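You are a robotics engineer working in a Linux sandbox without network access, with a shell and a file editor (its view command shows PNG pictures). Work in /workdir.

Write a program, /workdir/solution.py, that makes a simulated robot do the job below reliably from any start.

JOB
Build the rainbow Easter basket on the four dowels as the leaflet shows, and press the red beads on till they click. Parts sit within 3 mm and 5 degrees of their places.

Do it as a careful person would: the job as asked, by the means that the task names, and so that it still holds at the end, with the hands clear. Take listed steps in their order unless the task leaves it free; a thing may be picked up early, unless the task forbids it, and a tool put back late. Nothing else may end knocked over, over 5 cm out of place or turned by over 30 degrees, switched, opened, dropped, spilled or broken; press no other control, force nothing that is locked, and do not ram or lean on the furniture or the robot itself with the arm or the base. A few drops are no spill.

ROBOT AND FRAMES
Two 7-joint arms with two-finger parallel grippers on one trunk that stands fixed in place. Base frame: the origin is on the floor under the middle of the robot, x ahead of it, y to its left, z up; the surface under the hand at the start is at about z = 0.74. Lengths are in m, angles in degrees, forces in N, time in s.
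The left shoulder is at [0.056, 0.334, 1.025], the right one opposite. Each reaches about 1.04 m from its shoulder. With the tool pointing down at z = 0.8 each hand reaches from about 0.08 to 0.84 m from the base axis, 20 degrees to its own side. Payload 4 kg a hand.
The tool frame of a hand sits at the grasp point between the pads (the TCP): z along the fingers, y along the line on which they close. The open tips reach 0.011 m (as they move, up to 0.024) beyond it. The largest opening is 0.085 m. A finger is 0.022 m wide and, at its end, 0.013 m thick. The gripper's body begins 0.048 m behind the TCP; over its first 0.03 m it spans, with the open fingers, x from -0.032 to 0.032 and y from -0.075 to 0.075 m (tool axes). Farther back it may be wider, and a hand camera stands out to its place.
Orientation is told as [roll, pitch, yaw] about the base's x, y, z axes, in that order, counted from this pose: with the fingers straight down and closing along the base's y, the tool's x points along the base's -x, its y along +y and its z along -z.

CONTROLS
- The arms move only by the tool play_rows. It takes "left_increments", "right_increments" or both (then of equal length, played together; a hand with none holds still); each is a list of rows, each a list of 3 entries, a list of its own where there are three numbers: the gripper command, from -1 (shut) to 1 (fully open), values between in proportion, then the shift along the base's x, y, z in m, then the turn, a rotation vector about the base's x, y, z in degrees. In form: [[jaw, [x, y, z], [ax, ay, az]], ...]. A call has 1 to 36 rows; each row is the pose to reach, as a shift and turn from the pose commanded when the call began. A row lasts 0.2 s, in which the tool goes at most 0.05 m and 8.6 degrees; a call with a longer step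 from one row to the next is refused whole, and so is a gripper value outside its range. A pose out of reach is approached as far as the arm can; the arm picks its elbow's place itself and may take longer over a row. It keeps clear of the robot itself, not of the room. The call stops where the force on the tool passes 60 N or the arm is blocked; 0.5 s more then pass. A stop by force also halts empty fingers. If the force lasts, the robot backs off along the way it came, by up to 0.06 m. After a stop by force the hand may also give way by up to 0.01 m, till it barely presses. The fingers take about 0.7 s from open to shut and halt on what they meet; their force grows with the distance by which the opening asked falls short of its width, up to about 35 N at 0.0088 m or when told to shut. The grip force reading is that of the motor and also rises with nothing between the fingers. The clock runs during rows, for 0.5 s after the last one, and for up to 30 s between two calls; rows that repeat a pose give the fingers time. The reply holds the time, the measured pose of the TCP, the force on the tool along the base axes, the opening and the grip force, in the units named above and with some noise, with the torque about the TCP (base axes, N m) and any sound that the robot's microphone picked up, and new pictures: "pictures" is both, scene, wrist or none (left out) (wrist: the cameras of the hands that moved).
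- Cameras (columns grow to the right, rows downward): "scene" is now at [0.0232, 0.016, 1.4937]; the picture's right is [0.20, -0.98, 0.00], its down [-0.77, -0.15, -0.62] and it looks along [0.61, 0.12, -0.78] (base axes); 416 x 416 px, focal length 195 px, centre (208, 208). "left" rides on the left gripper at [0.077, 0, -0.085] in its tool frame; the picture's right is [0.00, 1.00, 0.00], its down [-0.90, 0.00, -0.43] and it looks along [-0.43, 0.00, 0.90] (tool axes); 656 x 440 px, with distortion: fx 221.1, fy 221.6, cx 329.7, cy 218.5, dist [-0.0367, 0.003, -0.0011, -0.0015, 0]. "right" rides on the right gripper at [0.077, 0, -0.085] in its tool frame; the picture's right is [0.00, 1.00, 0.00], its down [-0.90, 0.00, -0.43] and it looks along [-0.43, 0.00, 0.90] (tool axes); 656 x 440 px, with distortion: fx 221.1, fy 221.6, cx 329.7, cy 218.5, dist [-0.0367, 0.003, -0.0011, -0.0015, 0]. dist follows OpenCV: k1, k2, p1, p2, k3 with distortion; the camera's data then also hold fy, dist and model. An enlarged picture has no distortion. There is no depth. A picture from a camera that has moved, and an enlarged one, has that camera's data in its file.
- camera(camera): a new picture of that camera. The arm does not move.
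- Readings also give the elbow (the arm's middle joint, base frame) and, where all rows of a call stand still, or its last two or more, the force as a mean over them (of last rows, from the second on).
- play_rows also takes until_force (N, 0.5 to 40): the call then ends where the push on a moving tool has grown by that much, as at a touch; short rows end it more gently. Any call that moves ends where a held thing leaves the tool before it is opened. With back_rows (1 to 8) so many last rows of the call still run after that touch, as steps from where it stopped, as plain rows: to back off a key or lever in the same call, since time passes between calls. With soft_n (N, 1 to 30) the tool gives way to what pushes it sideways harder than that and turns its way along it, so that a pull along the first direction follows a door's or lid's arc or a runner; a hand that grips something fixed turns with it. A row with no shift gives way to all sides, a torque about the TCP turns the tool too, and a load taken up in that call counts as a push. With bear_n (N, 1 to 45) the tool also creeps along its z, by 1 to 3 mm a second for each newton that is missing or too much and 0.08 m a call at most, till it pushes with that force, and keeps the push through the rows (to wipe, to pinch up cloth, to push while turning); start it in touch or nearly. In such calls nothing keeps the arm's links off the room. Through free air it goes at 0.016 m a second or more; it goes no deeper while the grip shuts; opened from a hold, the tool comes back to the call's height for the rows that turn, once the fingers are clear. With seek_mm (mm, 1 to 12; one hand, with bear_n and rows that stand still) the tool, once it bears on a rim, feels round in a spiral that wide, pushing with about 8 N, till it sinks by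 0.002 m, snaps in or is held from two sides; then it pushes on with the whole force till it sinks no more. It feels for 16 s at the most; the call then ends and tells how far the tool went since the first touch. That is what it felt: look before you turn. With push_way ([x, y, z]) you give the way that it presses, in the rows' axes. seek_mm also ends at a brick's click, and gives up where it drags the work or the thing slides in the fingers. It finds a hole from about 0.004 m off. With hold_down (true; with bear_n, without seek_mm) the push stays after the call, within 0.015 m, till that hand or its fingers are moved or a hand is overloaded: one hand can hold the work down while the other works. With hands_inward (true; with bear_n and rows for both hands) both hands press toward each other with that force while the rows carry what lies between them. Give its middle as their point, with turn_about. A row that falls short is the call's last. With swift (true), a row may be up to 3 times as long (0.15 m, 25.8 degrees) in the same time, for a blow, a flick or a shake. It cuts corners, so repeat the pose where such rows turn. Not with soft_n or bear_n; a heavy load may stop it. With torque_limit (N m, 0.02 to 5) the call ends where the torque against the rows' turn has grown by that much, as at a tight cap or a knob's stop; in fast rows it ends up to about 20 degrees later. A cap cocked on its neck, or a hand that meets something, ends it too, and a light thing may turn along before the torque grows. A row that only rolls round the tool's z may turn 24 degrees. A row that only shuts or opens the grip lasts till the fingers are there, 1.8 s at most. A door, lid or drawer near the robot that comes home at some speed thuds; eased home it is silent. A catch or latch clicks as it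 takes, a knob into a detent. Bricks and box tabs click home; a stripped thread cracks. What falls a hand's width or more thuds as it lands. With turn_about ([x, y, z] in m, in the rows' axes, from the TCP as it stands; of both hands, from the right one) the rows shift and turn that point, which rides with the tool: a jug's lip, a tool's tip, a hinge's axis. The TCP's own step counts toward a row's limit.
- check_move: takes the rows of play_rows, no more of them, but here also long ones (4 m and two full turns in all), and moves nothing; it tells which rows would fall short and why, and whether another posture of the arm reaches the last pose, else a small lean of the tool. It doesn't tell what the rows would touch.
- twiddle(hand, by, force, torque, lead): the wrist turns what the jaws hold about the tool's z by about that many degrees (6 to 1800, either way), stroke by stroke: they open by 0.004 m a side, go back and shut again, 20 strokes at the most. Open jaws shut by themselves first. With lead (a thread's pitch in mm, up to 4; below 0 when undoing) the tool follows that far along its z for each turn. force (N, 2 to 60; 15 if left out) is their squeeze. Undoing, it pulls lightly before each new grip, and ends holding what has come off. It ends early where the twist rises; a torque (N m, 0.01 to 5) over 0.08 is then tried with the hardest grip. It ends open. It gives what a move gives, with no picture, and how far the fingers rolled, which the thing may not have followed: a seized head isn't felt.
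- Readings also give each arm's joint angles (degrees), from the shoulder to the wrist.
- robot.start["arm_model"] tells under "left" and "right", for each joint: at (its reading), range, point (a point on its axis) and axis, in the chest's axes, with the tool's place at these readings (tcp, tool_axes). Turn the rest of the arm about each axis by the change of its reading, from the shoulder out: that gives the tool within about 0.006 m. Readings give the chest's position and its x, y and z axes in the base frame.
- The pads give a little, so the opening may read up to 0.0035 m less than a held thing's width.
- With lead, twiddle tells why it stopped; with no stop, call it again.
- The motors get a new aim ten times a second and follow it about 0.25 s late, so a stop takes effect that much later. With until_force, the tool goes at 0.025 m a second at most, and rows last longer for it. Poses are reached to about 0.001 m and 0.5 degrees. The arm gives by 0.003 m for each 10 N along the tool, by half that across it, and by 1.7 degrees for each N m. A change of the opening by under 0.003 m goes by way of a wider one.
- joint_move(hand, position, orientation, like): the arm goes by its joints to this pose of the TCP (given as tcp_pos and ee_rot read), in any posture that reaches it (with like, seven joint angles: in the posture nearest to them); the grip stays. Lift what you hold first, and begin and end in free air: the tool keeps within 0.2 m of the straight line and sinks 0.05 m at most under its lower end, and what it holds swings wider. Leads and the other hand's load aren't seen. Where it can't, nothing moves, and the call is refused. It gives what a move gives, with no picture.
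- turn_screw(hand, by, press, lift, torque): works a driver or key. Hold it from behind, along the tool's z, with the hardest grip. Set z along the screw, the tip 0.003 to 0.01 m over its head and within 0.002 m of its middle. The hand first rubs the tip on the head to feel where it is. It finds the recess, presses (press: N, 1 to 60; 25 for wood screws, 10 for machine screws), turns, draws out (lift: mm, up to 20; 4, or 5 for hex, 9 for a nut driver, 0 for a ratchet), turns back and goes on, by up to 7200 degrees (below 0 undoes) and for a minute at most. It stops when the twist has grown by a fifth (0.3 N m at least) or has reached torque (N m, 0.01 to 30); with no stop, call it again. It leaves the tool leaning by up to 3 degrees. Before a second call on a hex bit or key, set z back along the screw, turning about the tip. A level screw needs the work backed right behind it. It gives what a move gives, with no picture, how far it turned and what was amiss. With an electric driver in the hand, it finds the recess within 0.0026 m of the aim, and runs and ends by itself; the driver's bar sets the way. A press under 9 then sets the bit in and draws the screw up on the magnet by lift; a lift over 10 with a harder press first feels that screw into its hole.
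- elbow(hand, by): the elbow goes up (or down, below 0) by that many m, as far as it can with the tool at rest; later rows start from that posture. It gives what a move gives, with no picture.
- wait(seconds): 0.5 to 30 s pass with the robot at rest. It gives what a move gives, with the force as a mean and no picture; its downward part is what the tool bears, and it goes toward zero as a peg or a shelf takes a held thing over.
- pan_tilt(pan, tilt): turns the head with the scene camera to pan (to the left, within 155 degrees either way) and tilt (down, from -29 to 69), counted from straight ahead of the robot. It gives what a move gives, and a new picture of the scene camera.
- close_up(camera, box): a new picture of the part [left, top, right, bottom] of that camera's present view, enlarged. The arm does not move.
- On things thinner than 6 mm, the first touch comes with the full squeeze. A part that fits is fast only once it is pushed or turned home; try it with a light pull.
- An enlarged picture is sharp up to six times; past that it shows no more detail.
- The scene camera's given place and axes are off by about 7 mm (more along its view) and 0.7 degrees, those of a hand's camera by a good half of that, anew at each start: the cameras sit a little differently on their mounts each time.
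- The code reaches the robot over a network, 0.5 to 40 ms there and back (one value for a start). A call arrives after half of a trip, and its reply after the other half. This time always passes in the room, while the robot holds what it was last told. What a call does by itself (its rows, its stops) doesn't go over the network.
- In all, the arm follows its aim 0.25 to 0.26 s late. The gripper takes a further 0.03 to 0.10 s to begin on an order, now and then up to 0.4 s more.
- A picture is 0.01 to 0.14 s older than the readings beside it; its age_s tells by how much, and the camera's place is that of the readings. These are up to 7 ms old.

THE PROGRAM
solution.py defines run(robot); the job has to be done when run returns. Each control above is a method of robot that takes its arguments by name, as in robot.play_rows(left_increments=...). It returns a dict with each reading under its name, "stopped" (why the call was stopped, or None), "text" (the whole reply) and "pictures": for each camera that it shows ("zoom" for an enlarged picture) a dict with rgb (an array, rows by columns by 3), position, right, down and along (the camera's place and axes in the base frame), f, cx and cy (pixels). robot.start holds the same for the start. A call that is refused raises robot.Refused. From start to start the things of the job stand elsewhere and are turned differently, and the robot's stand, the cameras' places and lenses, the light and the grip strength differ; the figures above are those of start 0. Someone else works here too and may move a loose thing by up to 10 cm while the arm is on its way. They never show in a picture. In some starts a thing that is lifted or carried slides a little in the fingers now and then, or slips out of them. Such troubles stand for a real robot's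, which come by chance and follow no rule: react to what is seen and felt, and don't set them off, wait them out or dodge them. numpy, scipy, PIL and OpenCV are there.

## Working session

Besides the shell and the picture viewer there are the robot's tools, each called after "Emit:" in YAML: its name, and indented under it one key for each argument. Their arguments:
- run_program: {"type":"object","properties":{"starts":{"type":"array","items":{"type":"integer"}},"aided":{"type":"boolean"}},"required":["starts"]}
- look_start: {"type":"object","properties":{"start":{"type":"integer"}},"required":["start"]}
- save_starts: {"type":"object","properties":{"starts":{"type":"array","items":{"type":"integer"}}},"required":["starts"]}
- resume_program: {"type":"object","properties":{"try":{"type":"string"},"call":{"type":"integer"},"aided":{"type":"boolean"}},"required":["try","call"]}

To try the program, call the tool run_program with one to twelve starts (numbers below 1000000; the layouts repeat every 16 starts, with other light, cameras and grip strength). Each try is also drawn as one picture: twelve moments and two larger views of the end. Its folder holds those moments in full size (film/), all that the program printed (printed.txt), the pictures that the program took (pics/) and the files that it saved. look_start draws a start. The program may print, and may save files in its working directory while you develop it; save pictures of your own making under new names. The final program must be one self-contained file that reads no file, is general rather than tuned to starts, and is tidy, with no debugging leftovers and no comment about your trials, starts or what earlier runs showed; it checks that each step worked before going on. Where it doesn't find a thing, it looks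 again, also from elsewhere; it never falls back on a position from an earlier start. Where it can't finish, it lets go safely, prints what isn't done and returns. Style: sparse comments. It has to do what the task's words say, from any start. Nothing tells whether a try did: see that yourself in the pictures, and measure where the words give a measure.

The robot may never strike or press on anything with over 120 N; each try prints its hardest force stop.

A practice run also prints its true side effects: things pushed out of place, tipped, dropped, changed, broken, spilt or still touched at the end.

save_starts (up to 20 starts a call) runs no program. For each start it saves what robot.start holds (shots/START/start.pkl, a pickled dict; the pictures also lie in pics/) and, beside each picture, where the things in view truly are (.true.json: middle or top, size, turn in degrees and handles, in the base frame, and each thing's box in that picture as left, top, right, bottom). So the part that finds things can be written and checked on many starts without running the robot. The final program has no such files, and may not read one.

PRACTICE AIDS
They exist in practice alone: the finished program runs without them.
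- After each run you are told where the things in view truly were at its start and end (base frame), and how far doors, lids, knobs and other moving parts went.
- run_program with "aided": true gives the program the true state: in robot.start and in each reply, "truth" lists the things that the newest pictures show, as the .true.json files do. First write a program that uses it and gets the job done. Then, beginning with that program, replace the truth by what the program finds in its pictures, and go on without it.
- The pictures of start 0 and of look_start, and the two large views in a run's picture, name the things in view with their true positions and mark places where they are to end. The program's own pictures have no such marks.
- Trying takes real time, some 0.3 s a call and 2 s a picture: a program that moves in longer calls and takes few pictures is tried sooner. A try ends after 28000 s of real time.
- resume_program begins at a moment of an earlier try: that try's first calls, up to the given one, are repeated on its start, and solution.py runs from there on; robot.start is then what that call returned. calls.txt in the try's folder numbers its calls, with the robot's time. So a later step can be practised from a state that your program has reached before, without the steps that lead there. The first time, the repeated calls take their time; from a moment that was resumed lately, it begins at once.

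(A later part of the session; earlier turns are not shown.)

View /workdir/v.png

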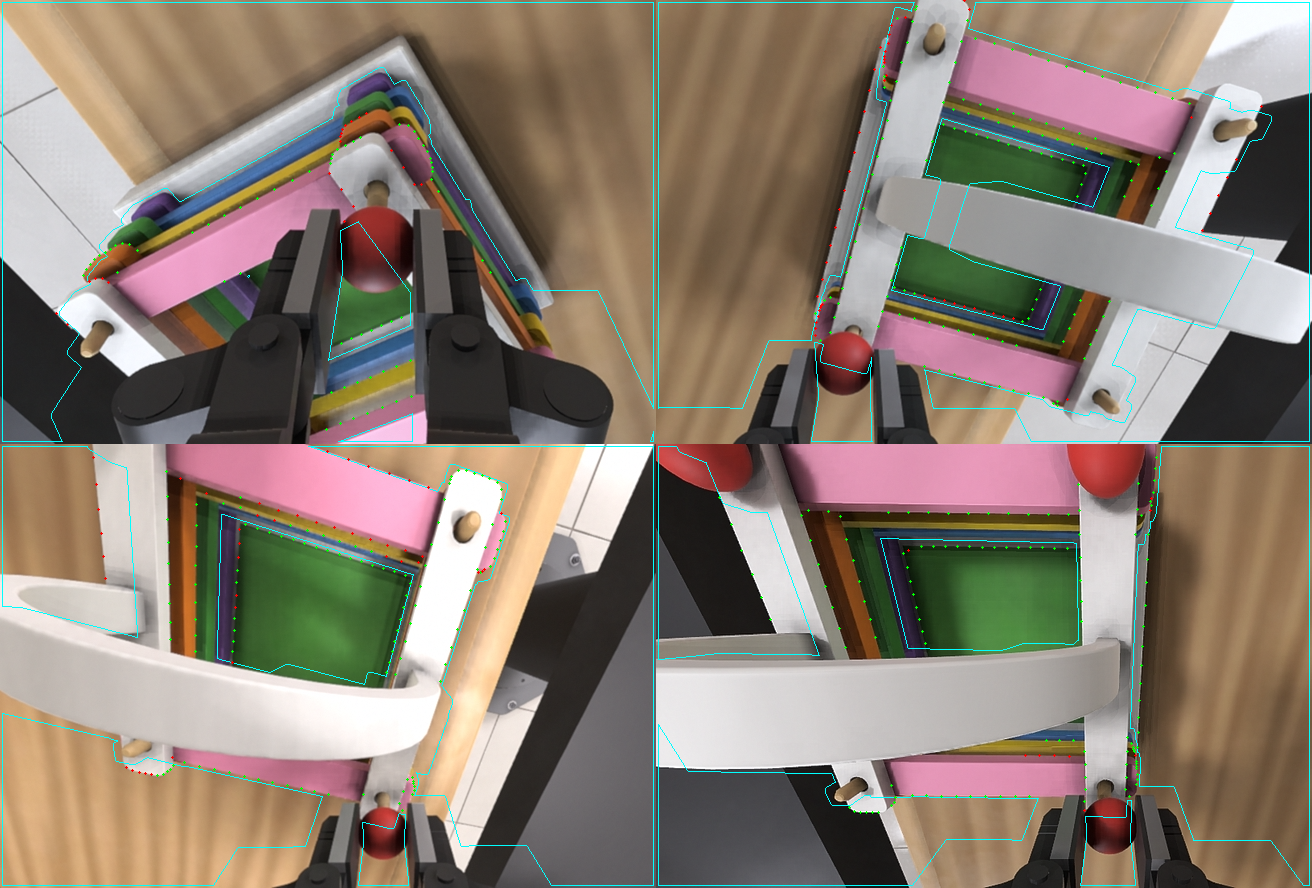

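Emit:
run_program:
  starts: [97,98,100,101,102,103,104,106,107,108,109,111]

```text
start 97: the program ran to its end; ended at 900 s after 657 calls; force stops 0; side effects: none; picture: runs/015_start97/film.png
truly, at the start (base frame, m): dowel base middle [0.452, 0.075, 0.794], turned -90.0 degrees; basket slat middle [0.433, -0.195, 0.752], turned 10.0 degrees; basket slat middle [0.488, 0.254, 0.752], turned 89.0 degrees; basket slat middle [0.735, 0.069, 0.744], turned 94.0 degrees; basket slat middle [0.666, 0.299, 0.752], turned -84.0 degrees; basket slat middle [0.404, 0.251, 0.752], turned -81.0 degrees; basket slat middle [0.557, -0.125, 0.752], turned -92.0 degrees; basket slat middle [0.557, 0.275, 0.752], turned -92.0 degrees; basket slat middle [0.542, -0.325, 0.752], turned -6.0 degrees; basket slat middle [0.692, -0.097, 0.752], turned 77.0 degrees; basket slat middle [0.449, 0.275, 0.752], turned -90.0 degrees; basket slat middle [0.348, -0.085, 0.749], turned 88.0 degrees; basket slat middle [0.407, 0.465, 0.752], turned -125.0 degrees; basket hoop middle [0.625, 0.075, 0.792], turned -90.0 degrees; wooden bead middle [0.716, 0.207, 0.749], turned -16.0 degrees; wooden bead middle [0.546, 0.476, 0.757], turned 89.0 degrees
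truly, at the end (base frame, m): dowel base middle [0.456, 0.075, 0.794], turned -89.0 degrees; basket slat middle [0.402, 0.075, 0.772], turned 91.0 degrees; basket slat middle [0.51, 0.077, 0.772], turned 91.0 degrees; basket slat middle [0.401, 0.074, 0.79], turned -89.0 degrees; basket slat middle [0.511, 0.077, 0.79], turned -89.0 degrees; basket slat middle [0.454, 0.13, 0.799], turned 1.0 degrees; basket slat middle [0.457, 0.021, 0.799], turned 1.0 degrees; basket slat middle [0.401, 0.074, 0.808], turned 91.0 degrees; basket slat middle [0.511, 0.077, 0.808], turned -89.0 degrees; basket slat middle [0.457, 0.021, 0.817], turned 1.0 degrees; basket slat middle [0.455, 0.131, 0.817], turned -179.0 degrees; basket hoop middle [0.456, 0.075, 0.866], turned -89.0 degrees; wooden bead middle [0.51, 0.132, 0.839], turned -18.0 degrees; wooden bead middle [0.402, 0.019, 0.839], turned -79.0 degrees; blue t-shirt middle [0.461, -0.638, 0.763]; checked napkin middle [0.665, -0.601, 0.755]
time 900 calls 657 troubles 0

start 98: the program ran to its end; ended at 1176 s after 750 calls; force stops 0; side effects: none; picture: runs/015_start98/film.png
truly, at the start (base frame, m): dowel base middle [0.302, 0.075, 0.794], turned -90.0 degrees; basket slat middle [0.299, -0.125, 0.752], turned -90.0 degrees; basket slat middle [0.408, 0.449, 0.752], turned -135.0 degrees; basket slat middle [0.422, -0.263, 0.752], turned -91.0 degrees; basket slat middle [0.498, 0.334, 0.752], turned 84.0 degrees; basket slat middle [0.286, 0.395, 0.752], turned -128.0 degrees; basket slat middle [0.581, -0.005, 0.744], turned -88.0 degrees; basket slat middle [0.407, 0.308, 0.752], turned -78.0 degrees; basket slat middle [0.564, -0.212, 0.751], turned 34.0 degrees; basket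 slat middle [0.245, -0.125, 0.752], turned -92.0 degrees; basket slat middle [0.195, 0.306, 0.744], turned 92.0 degrees; basket slat middle [0.366, -0.223, 0.752], turned 74.0 degrees; basket slat middle [0.564, 0.298, 0.744], turned -89.0 degrees; basket hoop middle [0.483, 0.038, 0.792], turned -4.0 degrees; wooden bead middle [0.304, 0.297, 0.757], turned -49.0 degrees; wooden bead middle [0.441, 0.17, 0.757], turned 171.0 degrees
truly, at the end (base frame, m): dowel base middle [0.301, 0.076, 0.794], turned -90.0 degrees; basket slat middle [0.247, 0.075, 0.772], turned -90.0 degrees; basket slat middle [0.356, 0.077, 0.772], turned 90.0 degrees; basket slat middle [0.302, 0.021, 0.781], turned -180.0 degrees; basket slat middle [0.301, 0.13, 0.781], turned 0.0 degrees; basket slat middle [0.356, 0.077, 0.79], turned 90.0 degrees; basket slat middle [0.246, 0.076, 0.79], turned -90.0 degrees; basket slat middle [0.301, 0.13, 0.799], turned 0.0 degrees; basket slat middle [0.301, 0.021, 0.799], turned 0.0 degrees; basket slat middle [0.247, 0.075, 0.808], turned -90.0 degrees; basket slat middle [0.356, 0.076, 0.808], turned 91.0 degrees; basket slat middle [0.301, 0.13, 0.817], turned -179.0 degrees; basket slat middle [0.301, 0.021, 0.817], turned -180.0 degrees; basket hoop middle [0.302, 0.076, 0.866], turned 90.0 degrees; wooden bead middle [0.246, 0.13, 0.839], turned -107.0 degrees; wooden bead middle [0.356, 0.131, 0.839], turned 98.0 degrees
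Trying again: the green slat slipped out of the fingers.
Trying again: the orange slat slipped out of the fingers.
Trying again: the fingers met something beside the pink slat.
Trying again: the fingers met something beside the pink slat.
time 1176 calls 750 troubles 4

start 100: the program ran to its end; ended at 859 s after 650 calls; force stops 0; side effects: none; picture: runs/015_start100/film.png
truly, at the start (base frame, m): dowel base middle [0.425, 0.062, 0.794], turned 82.0 degrees; basket slat middle [0.698, -0.068, 0.752], turned 140.0 degrees; basket slat middle [0.606, 0.407, 0.752], turned -174.0 degrees; basket slat middle [0.57, -0.296, 0.752], turned -76.0 degrees; basket slat middle [0.667, 0.295, 0.752], turned 73.0 degrees; basket slat middle [0.398, 0.313, 0.752], turned -95.0 degrees; basket slat middle [0.557, -0.125, 0.752], turned -92.0 degrees; basket slat middle [0.409, 0.415, 0.752], turned -8.0 degrees; basket slat middle [0.693, -0.21, 0.752], turned 112.0 degrees; basket slat middle [0.419, -0.114, 0.752], turned -92.0 degrees; basket slat middle [0.598, 0.466, 0.752], turned -15.0 degrees; basket slat middle [0.434, -0.351, 0.751], turned -16.0 degrees; basket slat middle [0.611, 0.275, 0.752], turned -90.0 degrees; basket hoop middle [0.624, 0.103, 0.792], turned 105.0 degrees; wooden bead middle [0.47, 0.197, 0.757], turned -25.0 degrees; wooden bead middle [0.457, 0.471, 0.757], turned 180.0 degrees
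truly, at the end (base frame, m): dowel base middle [0.426, 0.062, 0.794], turned 82.0 degrees; basket slat middle [0.372, 0.069, 0.772], turned 82.0 degrees; basket slat middle [0.372, 0.069, 0.79], turned 82.0 degrees; basket slat middle [0.48, 0.055, 0.79], turned -98.0 degrees; basket slat middle [0.434, 0.117, 0.799], turned -8.0 degrees; basket slat middle [0.418, 0.008, 0.799], turned 172.0 degrees; basket slat middle [0.48, 0.055, 0.808], turned -98.0 degrees; basket slat middle [0.371, 0.07, 0.808], turned -98.0 degrees; basket slat middle [0.418, 0.008, 0.817], turned -8.0 degrees; basket slat middle [0.434, 0.116, 0.817], turned -8.0 degrees; basket hoop middle [0.426, 0.063, 0.866], turned 82.0 degrees; wooden bead middle [0.488, 0.109, 0.839], turned -17.0 degrees; wooden bead middle [0.379, 0.124, 0.839], turned 78.0 degrees; wooden bead middle [0.364, 0.015, 0.839], turned -68.0 degrees; blue t-shirt middle [0.46, -0.638, 0.763]; checked napkin middle [0.665, -0.601, 0.755]
time 859 calls 650 troubles 0

start 101: the program ran to its end; ended at 905 s after 663 calls; force stops 0; side effects: none; picture: runs/015_start101/film.png
truly, at the start (base frame, m): dowel base middle [0.402, 0.125, 0.794], turned -90.0 degrees; basket slat middle [0.399, -0.075, 0.752], turned -90.0 degrees; basket slat middle [0.562, 0.471, 0.752], turned 139.0 degrees; basket slat middle [0.561, -0.075, 0.752], turned -90.0 degrees; basket slat middle [0.691, 0.246, 0.744], turned -73.0 degrees; basket slat middle [0.469, 0.284, 0.752], turned 76.0 degrees; basket slat middle [0.335, -0.276, 0.752], turned -72.0 degrees; basket slat middle [0.449, 0.543, 0.752], turned 89.0 degrees; basket slat middle [0.489, -0.281, 0.752], turned -1.0 degrees; basket slat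 middle [0.345, -0.075, 0.752], turned -92.0 degrees; basket slat middle [0.399, 0.325, 0.752], turned -90.0 degrees; basket slat middle [0.501, -0.035, 0.752], turned -107.0 degrees; basket slat middle [0.561, 0.325, 0.752], turned -90.0 degrees; basket hoop middle [0.575, 0.125, 0.792], turned -90.0 degrees; wooden bead middle [0.421, 0.432, 0.757], turned -166.0 degrees; wooden bead middle [0.294, 0.384, 0.749], turned -102.0 degrees
truly, at the end (base frame, m): dowel base middle [0.402, 0.131, 0.794], turned -91.0 degrees; basket slat middle [0.348, 0.132, 0.772], turned -91.0 degrees; basket slat middle [0.456, 0.13, 0.772], turned 89.0 degrees; basket slat middle [0.4, 0.077, 0.781], turned -1.0 degrees; basket slat middle [0.403, 0.186, 0.781], turned -1.0 degrees; basket slat middle [0.347, 0.133, 0.79], turned -91.0 degrees; basket slat middle [0.456, 0.13, 0.79], turned 89.0 degrees; basket slat middle [0.4, 0.077, 0.799], turned -1.0 degrees; basket slat middle [0.456, 0.13, 0.808], turned -91.0 degrees; basket slat middle [0.347, 0.132, 0.808], turned -91.0 degrees; basket slat middle [0.401, 0.077, 0.817], turned 179.0 degrees; basket slat middle [0.404, 0.187, 0.817], turned -1.0 degrees; basket hoop middle [0.403, 0.132, 0.866], turned -91.0 degrees; wooden bead middle [0.348, 0.188, 0.839], turned 103.0 degrees; wooden bead middle [0.458, 0.185, 0.839], turned -65.0 degrees; wooden bead middle [0.456, 0.075, 0.839], turned -172.0 degrees
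Trying again: the yellow slat slipped out of the fingers.
time 905 calls 663 troubles 1

start 102: the program ran to its end; ended at 534 s after 353 calls; force stops 0; side effects: basket orange0 on the floor; picture: runs/015_start102/film.png
truly, at the start (base frame, m): dowel base middle [0.417, 0.206, 0.794], turned -173.0 degrees; basket slat middle [0.471, -0.027, 0.752], turned -84.0 degrees; basket slat middle [0.411, 0.542, 0.752], turned -176.0 degrees; basket slat middle [0.611, -0.025, 0.752], turned -90.0 degrees; basket slat middle [0.637, 0.52, 0.752], turned 8.0 degrees; basket slat middle [0.395, 0.375, 0.752], turned -92.0 degrees; basket slat middle [0.744, 0.086, 0.744], turned -78.0 degrees; basket slat middle [0.676, 0.325, 0.752], turned -114.0 degrees; basket slat middle [0.662, -0.048, 0.752], turned -92.0 degrees; basket slat middle [0.353, -0.154, 0.75], turned 85.0 degrees; basket slat middle [0.449, 0.375, 0.752], turned -90.0 degrees; basket slat middle [0.536, -0.213, 0.752], turned -156.0 degrees; basket slat middle [0.707, 0.46, 0.752], turned -178.0 degrees; basket hoop middle [0.625, 0.175, 0.792], turned -90.0 degrees; wooden bead middle [0.564, 0.435, 0.757], turned -41.0 degrees; wooden bead middle [0.441, 0.478, 0.757], turned -140.0 degrees
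truly, at the end (base frame, m): dowel base middle [0.417, 0.206, 0.794], turned -173.0 degrees; basket slat middle [0.363, 0.199, 0.772], turned -83.0 degrees; basket slat middle [0.471, 0.212, 0.772], turned 97.0 degrees; basket slat middle [0.424, 0.151, 0.781], turned 7.0 degrees; basket slat middle [0.41, 0.259, 0.781], turned 7.0 degrees; basket slat middle [0.471, 0.212, 0.79], turned 97.0 degrees; basket slat middle [0.363, 0.199, 0.79], turned -83.0 degrees; basket slat middle [0.41, 0.26, 0.799], turned -172.0 degrees; basket slat middle [0.425, 0.15, 0.799], turned -173.0 degrees; basket slat middle [0.226, -0.142, 0.004], turned -117.0 degrees; basket slat middle [0.449, 0.375, 0.752], turned -90.0 degrees; basket slat middle [0.536, -0.213, 0.752], turned -156.0 degrees; basket hoop middle [0.625, 0.175, 0.792], turned -90.0 degrees; wooden bead middle [0.481, -0.139, 0.757], turned -156.0 degrees; basket parts board middle [0.53, 0.175, 0.744], turned -90.0 degrees; blue t-shirt middle [0.46, -0.538, 0.763]
Trying again: the orange slat slipped out of the fingers.
         ~^^^^^^^^^^^^^
  File "solution.py", line 1097, in hunt
    points = carve(views, part.colour, spot[:2], self.scene.things(part))
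  File "solution.py", line 435, in carve
    known = [place(thing.T, piece) for thing in things for shade, piece in thing.outlines if shade == colour]
                                                                           ^^^^^^^^^^^^^^
  File "solution.py", line 169, in outlines
    return [(self.colour, piece) for piece in self.pieces]
                                              ^^^^^^^^^^^
AttributeError: 'Leaflet' object has no attribute 'pieces'

time 534 calls 353 troubles 1

start 103: the program ran to its end; ended at 873 s after 615 calls; force stops 0; side effects: none; picture: runs/015_start103/film.png
truly, at the start (base frame, m): dowel base middle [0.381, 0.2, 0.794], turned 80.0 degrees; basket slat middle [0.367, -0.195, 0.752], turned -150.0 degrees; basket slat middle [0.453, 0.376, 0.752], turned -88.0 degrees; basket slat middle [0.686, 0.264, 0.744], turned 85.0 degrees; basket slat middle [0.622, 0.482, 0.752], turned -7.0 degrees; basket slat middle [0.322, 0.433, 0.752], turned 65.0 degrees; basket slat middle [0.507, -0.024, 0.752], turned -92.0 degrees; basket slat middle [0.677, 0.432, 0.75], turned -174.0 degrees; basket slat middle [0.615, -0.113, 0.752], turned 168.0 degrees; basket slat middle [0.545, 0.021, 0.752], turned -94.0 degrees; basket slat middle [0.399, 0.376, 0.752], turned -90.0 degrees; basket slat middle [0.45, 0.026, 0.752], turned 81.0 degrees; basket slat middle [0.513, 0.37, 0.752], turned -114.0 degrees; basket hoop middle [0.575, 0.176, 0.792], turned -90.0 degrees; wooden bead middle [0.523, 0.479, 0.757], turned 178.0 degrees; wooden bead middle [0.471, 0.594, 0.757], turned -89.0 degrees
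truly, at the end (base frame, m): dowel base middle [0.381, 0.2, 0.794], turned 80.0 degrees; basket slat middle [0.434, 0.191, 0.772], turned -100.0 degrees; basket slat middle [0.327, 0.21, 0.772], turned 80.0 degrees; basket slat middle [0.37, 0.146, 0.781], turned -10.0 degrees; basket slat middle [0.327, 0.21, 0.79], turned -100.0 degrees; basket slat middle [0.435, 0.19, 0.79], turned -100.0 degrees; basket slat middle [0.371, 0.147, 0.799], turned 170.0 degrees; basket slat middle [0.435, 0.191, 0.808], turned -100.0 degrees; basket slat middle [0.327, 0.21, 0.808], turned 80.0 degrees; basket slat middle [0.37, 0.146, 0.817], turned 170.0 degrees; basket slat middle [0.391, 0.254, 0.817], turned 170.0 degrees; basket hoop middle [0.38, 0.201, 0.866], turned -100.0 degrees; wooden bead middle [0.445, 0.245, 0.839], turned -134.0 degrees; wooden bead middle [0.336, 0.264, 0.839], turned 158.0 degrees; wooden bead middle [0.425, 0.136, 0.839], turned 19.0 degrees; blue t-shirt middle [0.411, -0.538, 0.763]
time 873 calls 615 troubles 0

start 104: the program ran to its end; ended at 824 s after 620 calls; force stops 0; side effects: none; picture: runs/015_start104/film.png
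truly, at the start (base frame, m): dowel base middle [0.498, -0.03, 0.794], turned -87.0 degrees; basket slat middle [0.758, -0.287, 0.752], turned -167.0 degrees; basket slat middle [0.742, 0.201, 0.752], turned -42.0 degrees; basket slat middle [0.605, -0.306, 0.752], turned -169.0 degrees; basket slat middle [0.585, 0.416, 0.752], turned -176.0 degrees; basket slat middle [0.455, 0.34, 0.752], turned -92.0 degrees; basket slat middle [0.64, -0.178, 0.752], turned -89.0 degrees; basket slat middle [0.548, 0.276, 0.752], turned 91.0 degrees; basket slat middle [0.822, -0.225, 0.75], turned 11.0 degrees; basket slat middle [0.539, -0.178, 0.752], turned -168.0 degrees; basket slat middle [0.51, 0.215, 0.752], turned -87.0 degrees; basket slat middle [0.503, -0.398, 0.752], turned -24.0 degrees; basket slat middle [0.669, 0.351, 0.752], turned -12.0 degrees; basket hoop middle [0.713, 0.048, 0.792], turned 86.0 degrees; wooden bead middle [0.628, 0.208, 0.757], turned 64.0 degrees; wooden bead middle [0.397, 0.184, 0.749], turned 21.0 degrees
truly, at the end (base frame, m): dowel base middle [0.503, -0.032, 0.794], turned -86.0 degrees; basket slat middle [0.448, -0.036, 0.772], turned -86.0 degrees; basket slat middle [0.557, -0.028, 0.772], turned -86.0 degrees; basket slat middle [0.499, 0.023, 0.781], turned -176.0 degrees; basket slat middle [0.557, -0.029, 0.79], turned 94.0 degrees; basket slat middle [0.449, -0.036, 0.79], turned -86.0 degrees; basket slat middle [0.499, 0.023, 0.799], turned -176.0 degrees; basket slat middle [0.507, -0.087, 0.799], turned 4.0 degrees; basket slat middle [0.447, -0.035, 0.808], turned -86.0 degrees; basket slat middle [0.558, -0.028, 0.808], turned -86.0 degrees; basket slat middle [0.507, -0.087, 0.817], turned 4.0 degrees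; basket slat middle [0.498, 0.023, 0.817], turned 4.0 degrees; basket hoop middle [0.503, -0.032, 0.866], turned 94.0 degrees; wooden bead middle [0.554, 0.027, 0.839], turned -9.0 degrees; wooden bead middle [0.444, 0.019, 0.839], turned -35.0 degrees; wooden bead middle [0.452, -0.09, 0.839], turned 44.0 degrees
time 824 calls 620 troubles 0

start 106: the program ran to its end; ended at 767 s after 547 calls; force stops 0; side effects: none; picture: runs/015_start106/film.png
truly, at the start (base frame, m): dowel base middle [0.411, 0.105, 0.794], turned 95.0 degrees; basket slat middle [0.359, -0.095, 0.752], turned -13.0 degrees; basket slat middle [0.467, 0.338, 0.752], turned -80.0 degrees; basket slat middle [0.561, -0.07, 0.752], turned -91.0 degrees; basket slat middle [0.439, 0.536, 0.752], turned -140.0 degrees; basket slat middle [0.352, 0.334, 0.752], turned -93.0 degrees; basket slat middle [0.482, -0.11, 0.752], turned -88.0 degrees; basket slat middle [0.662, 0.327, 0.751], turned 97.0 degrees; basket slat middle [0.655, -0.158, 0.749], turned 89.0 degrees; basket slat middle [0.41, -0.286, 0.752], turned 170.0 degrees; basket slat middle [0.406, 0.333, 0.752], turned -91.0 degrees; basket slat middle [0.563, -0.234, 0.752], turned -118.0 degrees; basket slat middle [0.568, 0.33, 0.752], turned -91.0 degrees; basket hoop middle [0.619, 0.146, 0.792], turned 70.0 degrees; wooden bead middle [0.345, 0.493, 0.757], turned 0.0 degrees; wooden bead middle [0.542, 0.49, 0.757], turned 23.0 degrees
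truly, at the end (base frame, m): dowel base middle [0.414, 0.105, 0.794], turned 95.0 degrees; basket slat middle [0.36, 0.099, 0.772], turned -85.0 degrees; basket slat middle [0.468, 0.11, 0.772], turned -85.0 degrees; basket slat middle [0.419, 0.051, 0.781], turned 5.0 degrees; basket slat middle [0.409, 0.159, 0.781], turned -175.0 degrees; basket slat middle [0.469, 0.11, 0.79], turned 95.0 degrees; basket slat middle [0.36, 0.099, 0.79], turned -85.0 degrees; basket slat middle [0.419, 0.051, 0.799], turned 5.0 degrees; basket slat middle [0.359, 0.1, 0.808], turned -85.0 degrees; basket slat middle [0.469, 0.11, 0.808], turned 95.0 degrees; basket slat middle [0.419, 0.05, 0.817], turned -174.0 degrees; basket slat middle [0.409, 0.16, 0.817], turned -175.0 degrees; basket hoop middle [0.414, 0.105, 0.866], turned 96.0 degrees; wooden bead middle [0.463, 0.165, 0.839], turned -115.0 degrees; wooden bead middle [0.354, 0.154, 0.839], turned -61.0 degrees; wooden bead middle [0.474, 0.055, 0.839], turned 39.0 degrees
time 767 calls 547 troubles 0

start 107: the program ran to its end; ended at 270 s after 146 calls; force stops 0; side effects: basket purple0 on the floor; picture: runs/015_start107/film.png
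truly, at the start (base frame, m): dowel base middle [0.352, 0.075, 0.794], turned -90.0 degrees; basket slat middle [0.248, 0.103, 0.744], turned -90.0 degrees; basket slat middle [0.479, 0.475, 0.752], turned 37.0 degrees; basket slat middle [0.511, -0.125, 0.752], turned -90.0 degrees; basket slat middle [0.594, 0.237, 0.752], turned 66.0 degrees; basket slat middle [0.295, 0.275, 0.752], turned -92.0 degrees; basket slat middle [0.457, -0.125, 0.752], turned -92.0 degrees; basket slat middle [0.457, 0.275, 0.752], turned -92.0 degrees; basket slat middle [0.565, -0.125, 0.752], turned -88.0 degrees; basket slat middle [0.328, -0.144, 0.752], turned 26.0 degrees; basket slat middle [0.366, 0.31, 0.752], turned 118.0 degrees; basket slat middle [0.34, -0.343, 0.752], turned -142.0 degrees; basket slat middle [0.511, 0.275, 0.752], turned -90.0 degrees; basket hoop middle [0.537, 0.058, 0.792], turned -46.0 degrees; wooden bead middle [0.632, 0.333, 0.749], turned -89.0 degrees; wooden bead middle [0.559, 0.367, 0.757], turned -37.0 degrees
truly, at the end (base frame, m): dowel base middle [0.352, 0.075, 0.794], turned -90.0 degrees; basket slat middle [0.196, 0.203, 0.036], turned 71.0 degrees; basket slat middle [0.511, -0.125, 0.752], turned -90.0 degrees; basket slat middle [0.295, 0.275, 0.752], turned -92.0 degrees; basket slat middle [0.457, -0.125, 0.752], turned -92.0 degrees; basket slat middle [0.565, -0.125, 0.752], turned -88.0 degrees; basket slat middle [0.328, -0.144, 0.752], turned 26.0 degrees; basket slat middle [0.34, -0.343, 0.752], turned -142.0 degrees; basket hoop middle [0.537, 0.058, 0.792], turned -46.0 degrees; wooden bead middle [0.539, -0.285, 0.757], turned 64.0 degrees; wooden bead middle [0.376, -0.231, 0.757], turned -86.0 degrees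; basket parts board middle [0.43, 0.075, 0.744], turned -90.0 degrees; blue t-shirt middle [0.36, -0.638, 0.763]; checked napkin middle [0.565, -0.601, 0.755]; basket leaflet middle [0.77, 0.075, 0.873], turned -90.0 degrees
Trying again: the purple slat slipped out of the fingers.
         ~^^^^^^^^^^^^^
  File "solution.py", line 1097, in hunt
    points = carve(views, part.colour, spot[:2], self.scene.things(part))
  File "solution.py", line 435, in carve
    known = [place(thing.T, piece) for thing in things for shade, piece in thing.outlines if shade == colour]
                                                                           ^^^^^^^^^^^^^^
  File "solution.py", line 169, in outlines
    return [(self.colour, piece) for piece in self.pieces]
                                              ^^^^^^^^^^^
AttributeError: 'Leaflet' object has no attribute 'pieces'

time 270 calls 146 troubles 1

start 108: the program ran to its end; ended at 1047 s after 727 calls; force stops 0; side effects: none; picture: runs/015_start108/film.png
truly, at the start (base frame, m): dowel base middle [0.528, 0.06, 0.794], turned 174.0 degrees; basket slat middle [0.404, 0.044, 0.749], turned -90.0 degrees; basket slat middle [0.553, 0.275, 0.752], turned -88.0 degrees; basket slat middle [0.661, -0.125, 0.752], turned -90.0 degrees; basket slat middle [0.715, 0.275, 0.752], turned -88.0 degrees; basket slat middle [0.495, 0.501, 0.749], turned 0.0 degrees; basket slat middle [0.581, -0.108, 0.752], turned 46.0 degrees; basket slat middle [0.601, 0.304, 0.752], turned -93.0 degrees; basket slat middle [0.736, -0.189, 0.752], turned -53.0 degrees; basket slat middle [0.436, -0.176, 0.752], turned 98.0 degrees; basket slat middle [0.407, 0.256, 0.752], turned -74.0 degrees; basket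 slat middle [0.568, -0.281, 0.752], turned 51.0 degrees; basket slat middle [0.674, 0.417, 0.752], turned 89.0 degrees; basket hoop middle [0.719, 0.092, 0.792], turned -159.0 degrees; wooden bead middle [0.605, 0.453, 0.757], turned -149.0 degrees; wooden bead middle [0.786, 0.267, 0.749], turned 72.0 degrees
truly, at the end (base frame, m): dowel base middle [0.526, 0.059, 0.794], turned 174.0 degrees; basket slat middle [0.58, 0.053, 0.772], turned -96.0 degrees; basket slat middle [0.472, 0.065, 0.772], turned -97.0 degrees; basket slat middle [0.519, 0.004, 0.781], turned 174.0 degrees; basket slat middle [0.532, 0.113, 0.781], turned -6.0 degrees; basket slat middle [0.471, 0.065, 0.79], turned -96.0 degrees; basket slat middle [0.58, 0.052, 0.79], turned 84.0 degrees; basket slat middle [0.532, 0.113, 0.799], turned 173.0 degrees; basket slat middle [0.52, 0.004, 0.799], turned -6.0 degrees; basket slat middle [0.58, 0.053, 0.808], turned 84.0 degrees; basket slat middle [0.471, 0.065, 0.808], turned -96.0 degrees; basket slat middle [0.52, 0.005, 0.817], turned -6.0 degrees; basket slat middle [0.532, 0.114, 0.817], turned -6.0 degrees; basket hoop middle [0.526, 0.059, 0.866], turned -96.0 degrees; wooden bead middle [0.477, 0.12, 0.839], turned 118.0 degrees; wooden bead middle [0.465, 0.01, 0.839], turned 0.0 degrees
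Trying again: the green slat slipped out of the fingers.
time 1047 calls 727 troubles 1

start 109: the program ran to its end; ended at 702 s after 389 calls; force stops 0; side effects: none; picture: runs/015_start109/film.png
truly, at the start (base frame, m): dowel base middle [0.367, 0.045, 0.794], turned -173.0 degrees; basket slat middle [0.551, -0.308, 0.752], turned -169.0 degrees; basket slat middle [0.45, 0.305, 0.752], turned 100.0 degrees; basket slat middle [0.683, -0.126, 0.744], turned -107.0 degrees; basket slat middle [0.483, 0.105, 0.752], turned -92.0 degrees; basket slat middle [0.345, 0.275, 0.752], turned -92.0 degrees; basket slat middle [0.363, -0.289, 0.752], turned 119.0 degrees; basket slat middle [0.507, 0.275, 0.752], turned -92.0 degrees; basket slat middle [0.538, -0.096, 0.752], turned 50.0 degrees; basket slat middle [0.345, -0.125, 0.752], turned -92.0 degrees; basket slat middle [0.386, 0.272, 0.752], turned 95.0 degrees; basket slat middle [0.453, -0.125, 0.752], turned -88.0 degrees; basket slat middle [0.613, 0.409, 0.752], turned -3.0 degrees; basket hoop middle [0.618, 0.095, 0.789], turned -97.0 degrees; wooden bead middle [0.347, 0.444, 0.757], turned 68.0 degrees; wooden bead middle [0.67, 0.299, 0.749], turned -76.0 degrees
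truly, at the end (base frame, m): dowel base middle [0.367, 0.045, 0.794], turned -173.0 degrees; basket slat middle [0.314, 0.037, 0.772], turned -83.0 degrees; basket slat middle [0.422, 0.052, 0.772], turned 98.0 degrees; basket slat middle [0.375, -0.01, 0.781], turned -173.0 degrees; basket slat middle [0.474, 0.14, 0.752], turned -60.0 degrees; basket slat middle [0.345, 0.275, 0.752], turned -92.0 degrees; basket slat middle [0.363, -0.289, 0.752], turned 119.0 degrees; basket slat middle [0.507, 0.275, 0.752], turned -92.0 degrees; basket slat middle [0.538, -0.096, 0.752], turned 50.0 degrees; basket slat middle [0.345, -0.125, 0.752], turned -92.0 degrees; basket slat middle [0.386, 0.272, 0.752], turned 95.0 degrees; basket slat middle [0.453, -0.125, 0.752], turned -88.0 degrees; basket slat middle [0.613, 0.409, 0.752], turned -3.0 degrees; basket hoop middle [0.618, 0.095, 0.789], turned -97.0 degrees; wooden bead middle [0.347, 0.444, 0.757], turned 68.0 degrees; wooden bead middle [0.392, -0.083, 0.757], turned -96.0 degrees
Stopped: a blue slat could not be fitted. Not fitted: 1 blue slat, 2 green slat, 2 yellow slat, 2 orange slat, 2 pink slat, 1 white hoop, 4 red bead.
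time 702 calls 389 troubles 0

start 111: the program ran to its end; ended at 809 s after 575 calls; force stops 0; side effects: none; picture: runs/015_start111/film.png
truly, at the start (base frame, m): dowel base middle [0.418, 0.174, 0.794], turned -91.0 degrees; basket slat middle [0.456, -0.215, 0.752], turned 155.0 degrees; basket slat middle [0.474, 0.59, 0.752], turned 135.0 degrees; basket slat middle [0.572, -0.03, 0.752], turned -91.0 degrees; basket slat middle [0.643, 0.326, 0.752], turned 72.0 degrees; basket slat middle [0.296, 0.22, 0.744], turned -93.0 degrees; basket slat middle [0.524, 0.002, 0.752], turned -94.0 degrees; basket slat middle [0.501, 0.401, 0.752], turned 50.0 degrees; basket slat middle [0.701, -0.083, 0.75], turned 175.0 degrees; basket slat middle [0.356, -0.025, 0.752], turned -93.0 degrees; basket slat middle [0.43, 0.302, 0.752], turned -176.0 degrees; basket slat middle [0.464, -0.027, 0.752], turned -89.0 degrees; basket slat middle [0.582, 0.37, 0.752], turned -91.0 degrees; basket hoop middle [0.591, 0.169, 0.792], turned -91.0 degrees; wooden bead middle [0.294, 0.478, 0.749], turned -97.0 degrees; wooden bead middle [0.655, 0.459, 0.757], turned -134.0 degrees
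truly, at the end (base frame, m): dowel base middle [0.417, 0.176, 0.794], turned -91.0 degrees; basket slat middle [0.363, 0.178, 0.772], turned 89.0 degrees; basket slat middle [0.417, 0.121, 0.781], turned -1.0 degrees; basket slat middle [0.363, 0.177, 0.79], turned -91.0 degrees; basket slat middle [0.473, 0.175, 0.79], turned -91.0 degrees; basket slat middle [0.418, 0.23, 0.799], turned -1.0 degrees; basket slat middle [0.416, 0.121, 0.799], turned 179.0 degrees; basket slat middle [0.473, 0.175, 0.808], turned -91.0 degrees; basket slat middle [0.362, 0.176, 0.808], turned 89.0 degrees; basket slat middle [0.416, 0.121, 0.817], turned -1.0 degrees; basket slat middle [0.418, 0.231, 0.817], turned 179.0 degrees; basket hoop middle [0.418, 0.175, 0.866], turned -91.0 degrees; wooden bead middle [0.364, 0.232, 0.839], turned -159.0 degrees; wooden bead middle [0.361, 0.122, 0.839], turned 109.0 degrees; wooden bead middle [0.471, 0.12, 0.839], turned -19.0 degrees; blue t-shirt middle [0.411, -0.538, 0.763]
time 809 calls 575 troubles 0
```

```bash
cd /workdir && ls && ls runs | tail -30 && wc -l src/*.py && cat dev/build.sh dev/n.sh
```

```text
dev
lay.py
lay.txt
m_scene.png
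mos.py
o0.png
o1.png
ortho.py
pics
runs
shots
solution.py
src
start0
v.png
v1.png
011_start15
011_start2
011_start3
012_start1
012_start11
012_start12
012_start14
012_start2
013_start0
013_start3
013_start6
013_start9
014_start0
014_start1
014_start11
014_start14
014_start2
014_start9
015_start100
015_start101
015_start102
015_start103
015_start104
015_start106
015_start107
015_start108
015_start109
015_start111
015_start97
015_start98
   92 src/a_geom.py
  198 src/b_shapes.py
  280 src/c_vision.py
  196 src/d_arm.py
  167 src/e_plan.py
  413 src/f_job.py
 1346 total
#!/bin/bash
# build.sh [maxtrouble] [maxparts] [extra.py]
cd /workdir; cat src/*.py > solution.py
if [ -n "$1" ]; then cat dev/log.py >> solution.py; echo "MAXTROUBLE,MAXPARTS=$1,${2:-99}" >> solution.py; [ -n "$3" ] && cat dev/$3 >> solution.py; fi
python -c "import solution"
#!/bin/bash
# n.sh run-prefix : condensed notes
for d in /workdir/runs/$1*; do echo "#### $d"; grep -E "${2:-TROUBLE|reply|SHORT|joint_move|Error|line [0-9]+}" $d/notes.txt | cut -c1-${3:-220}; done
```

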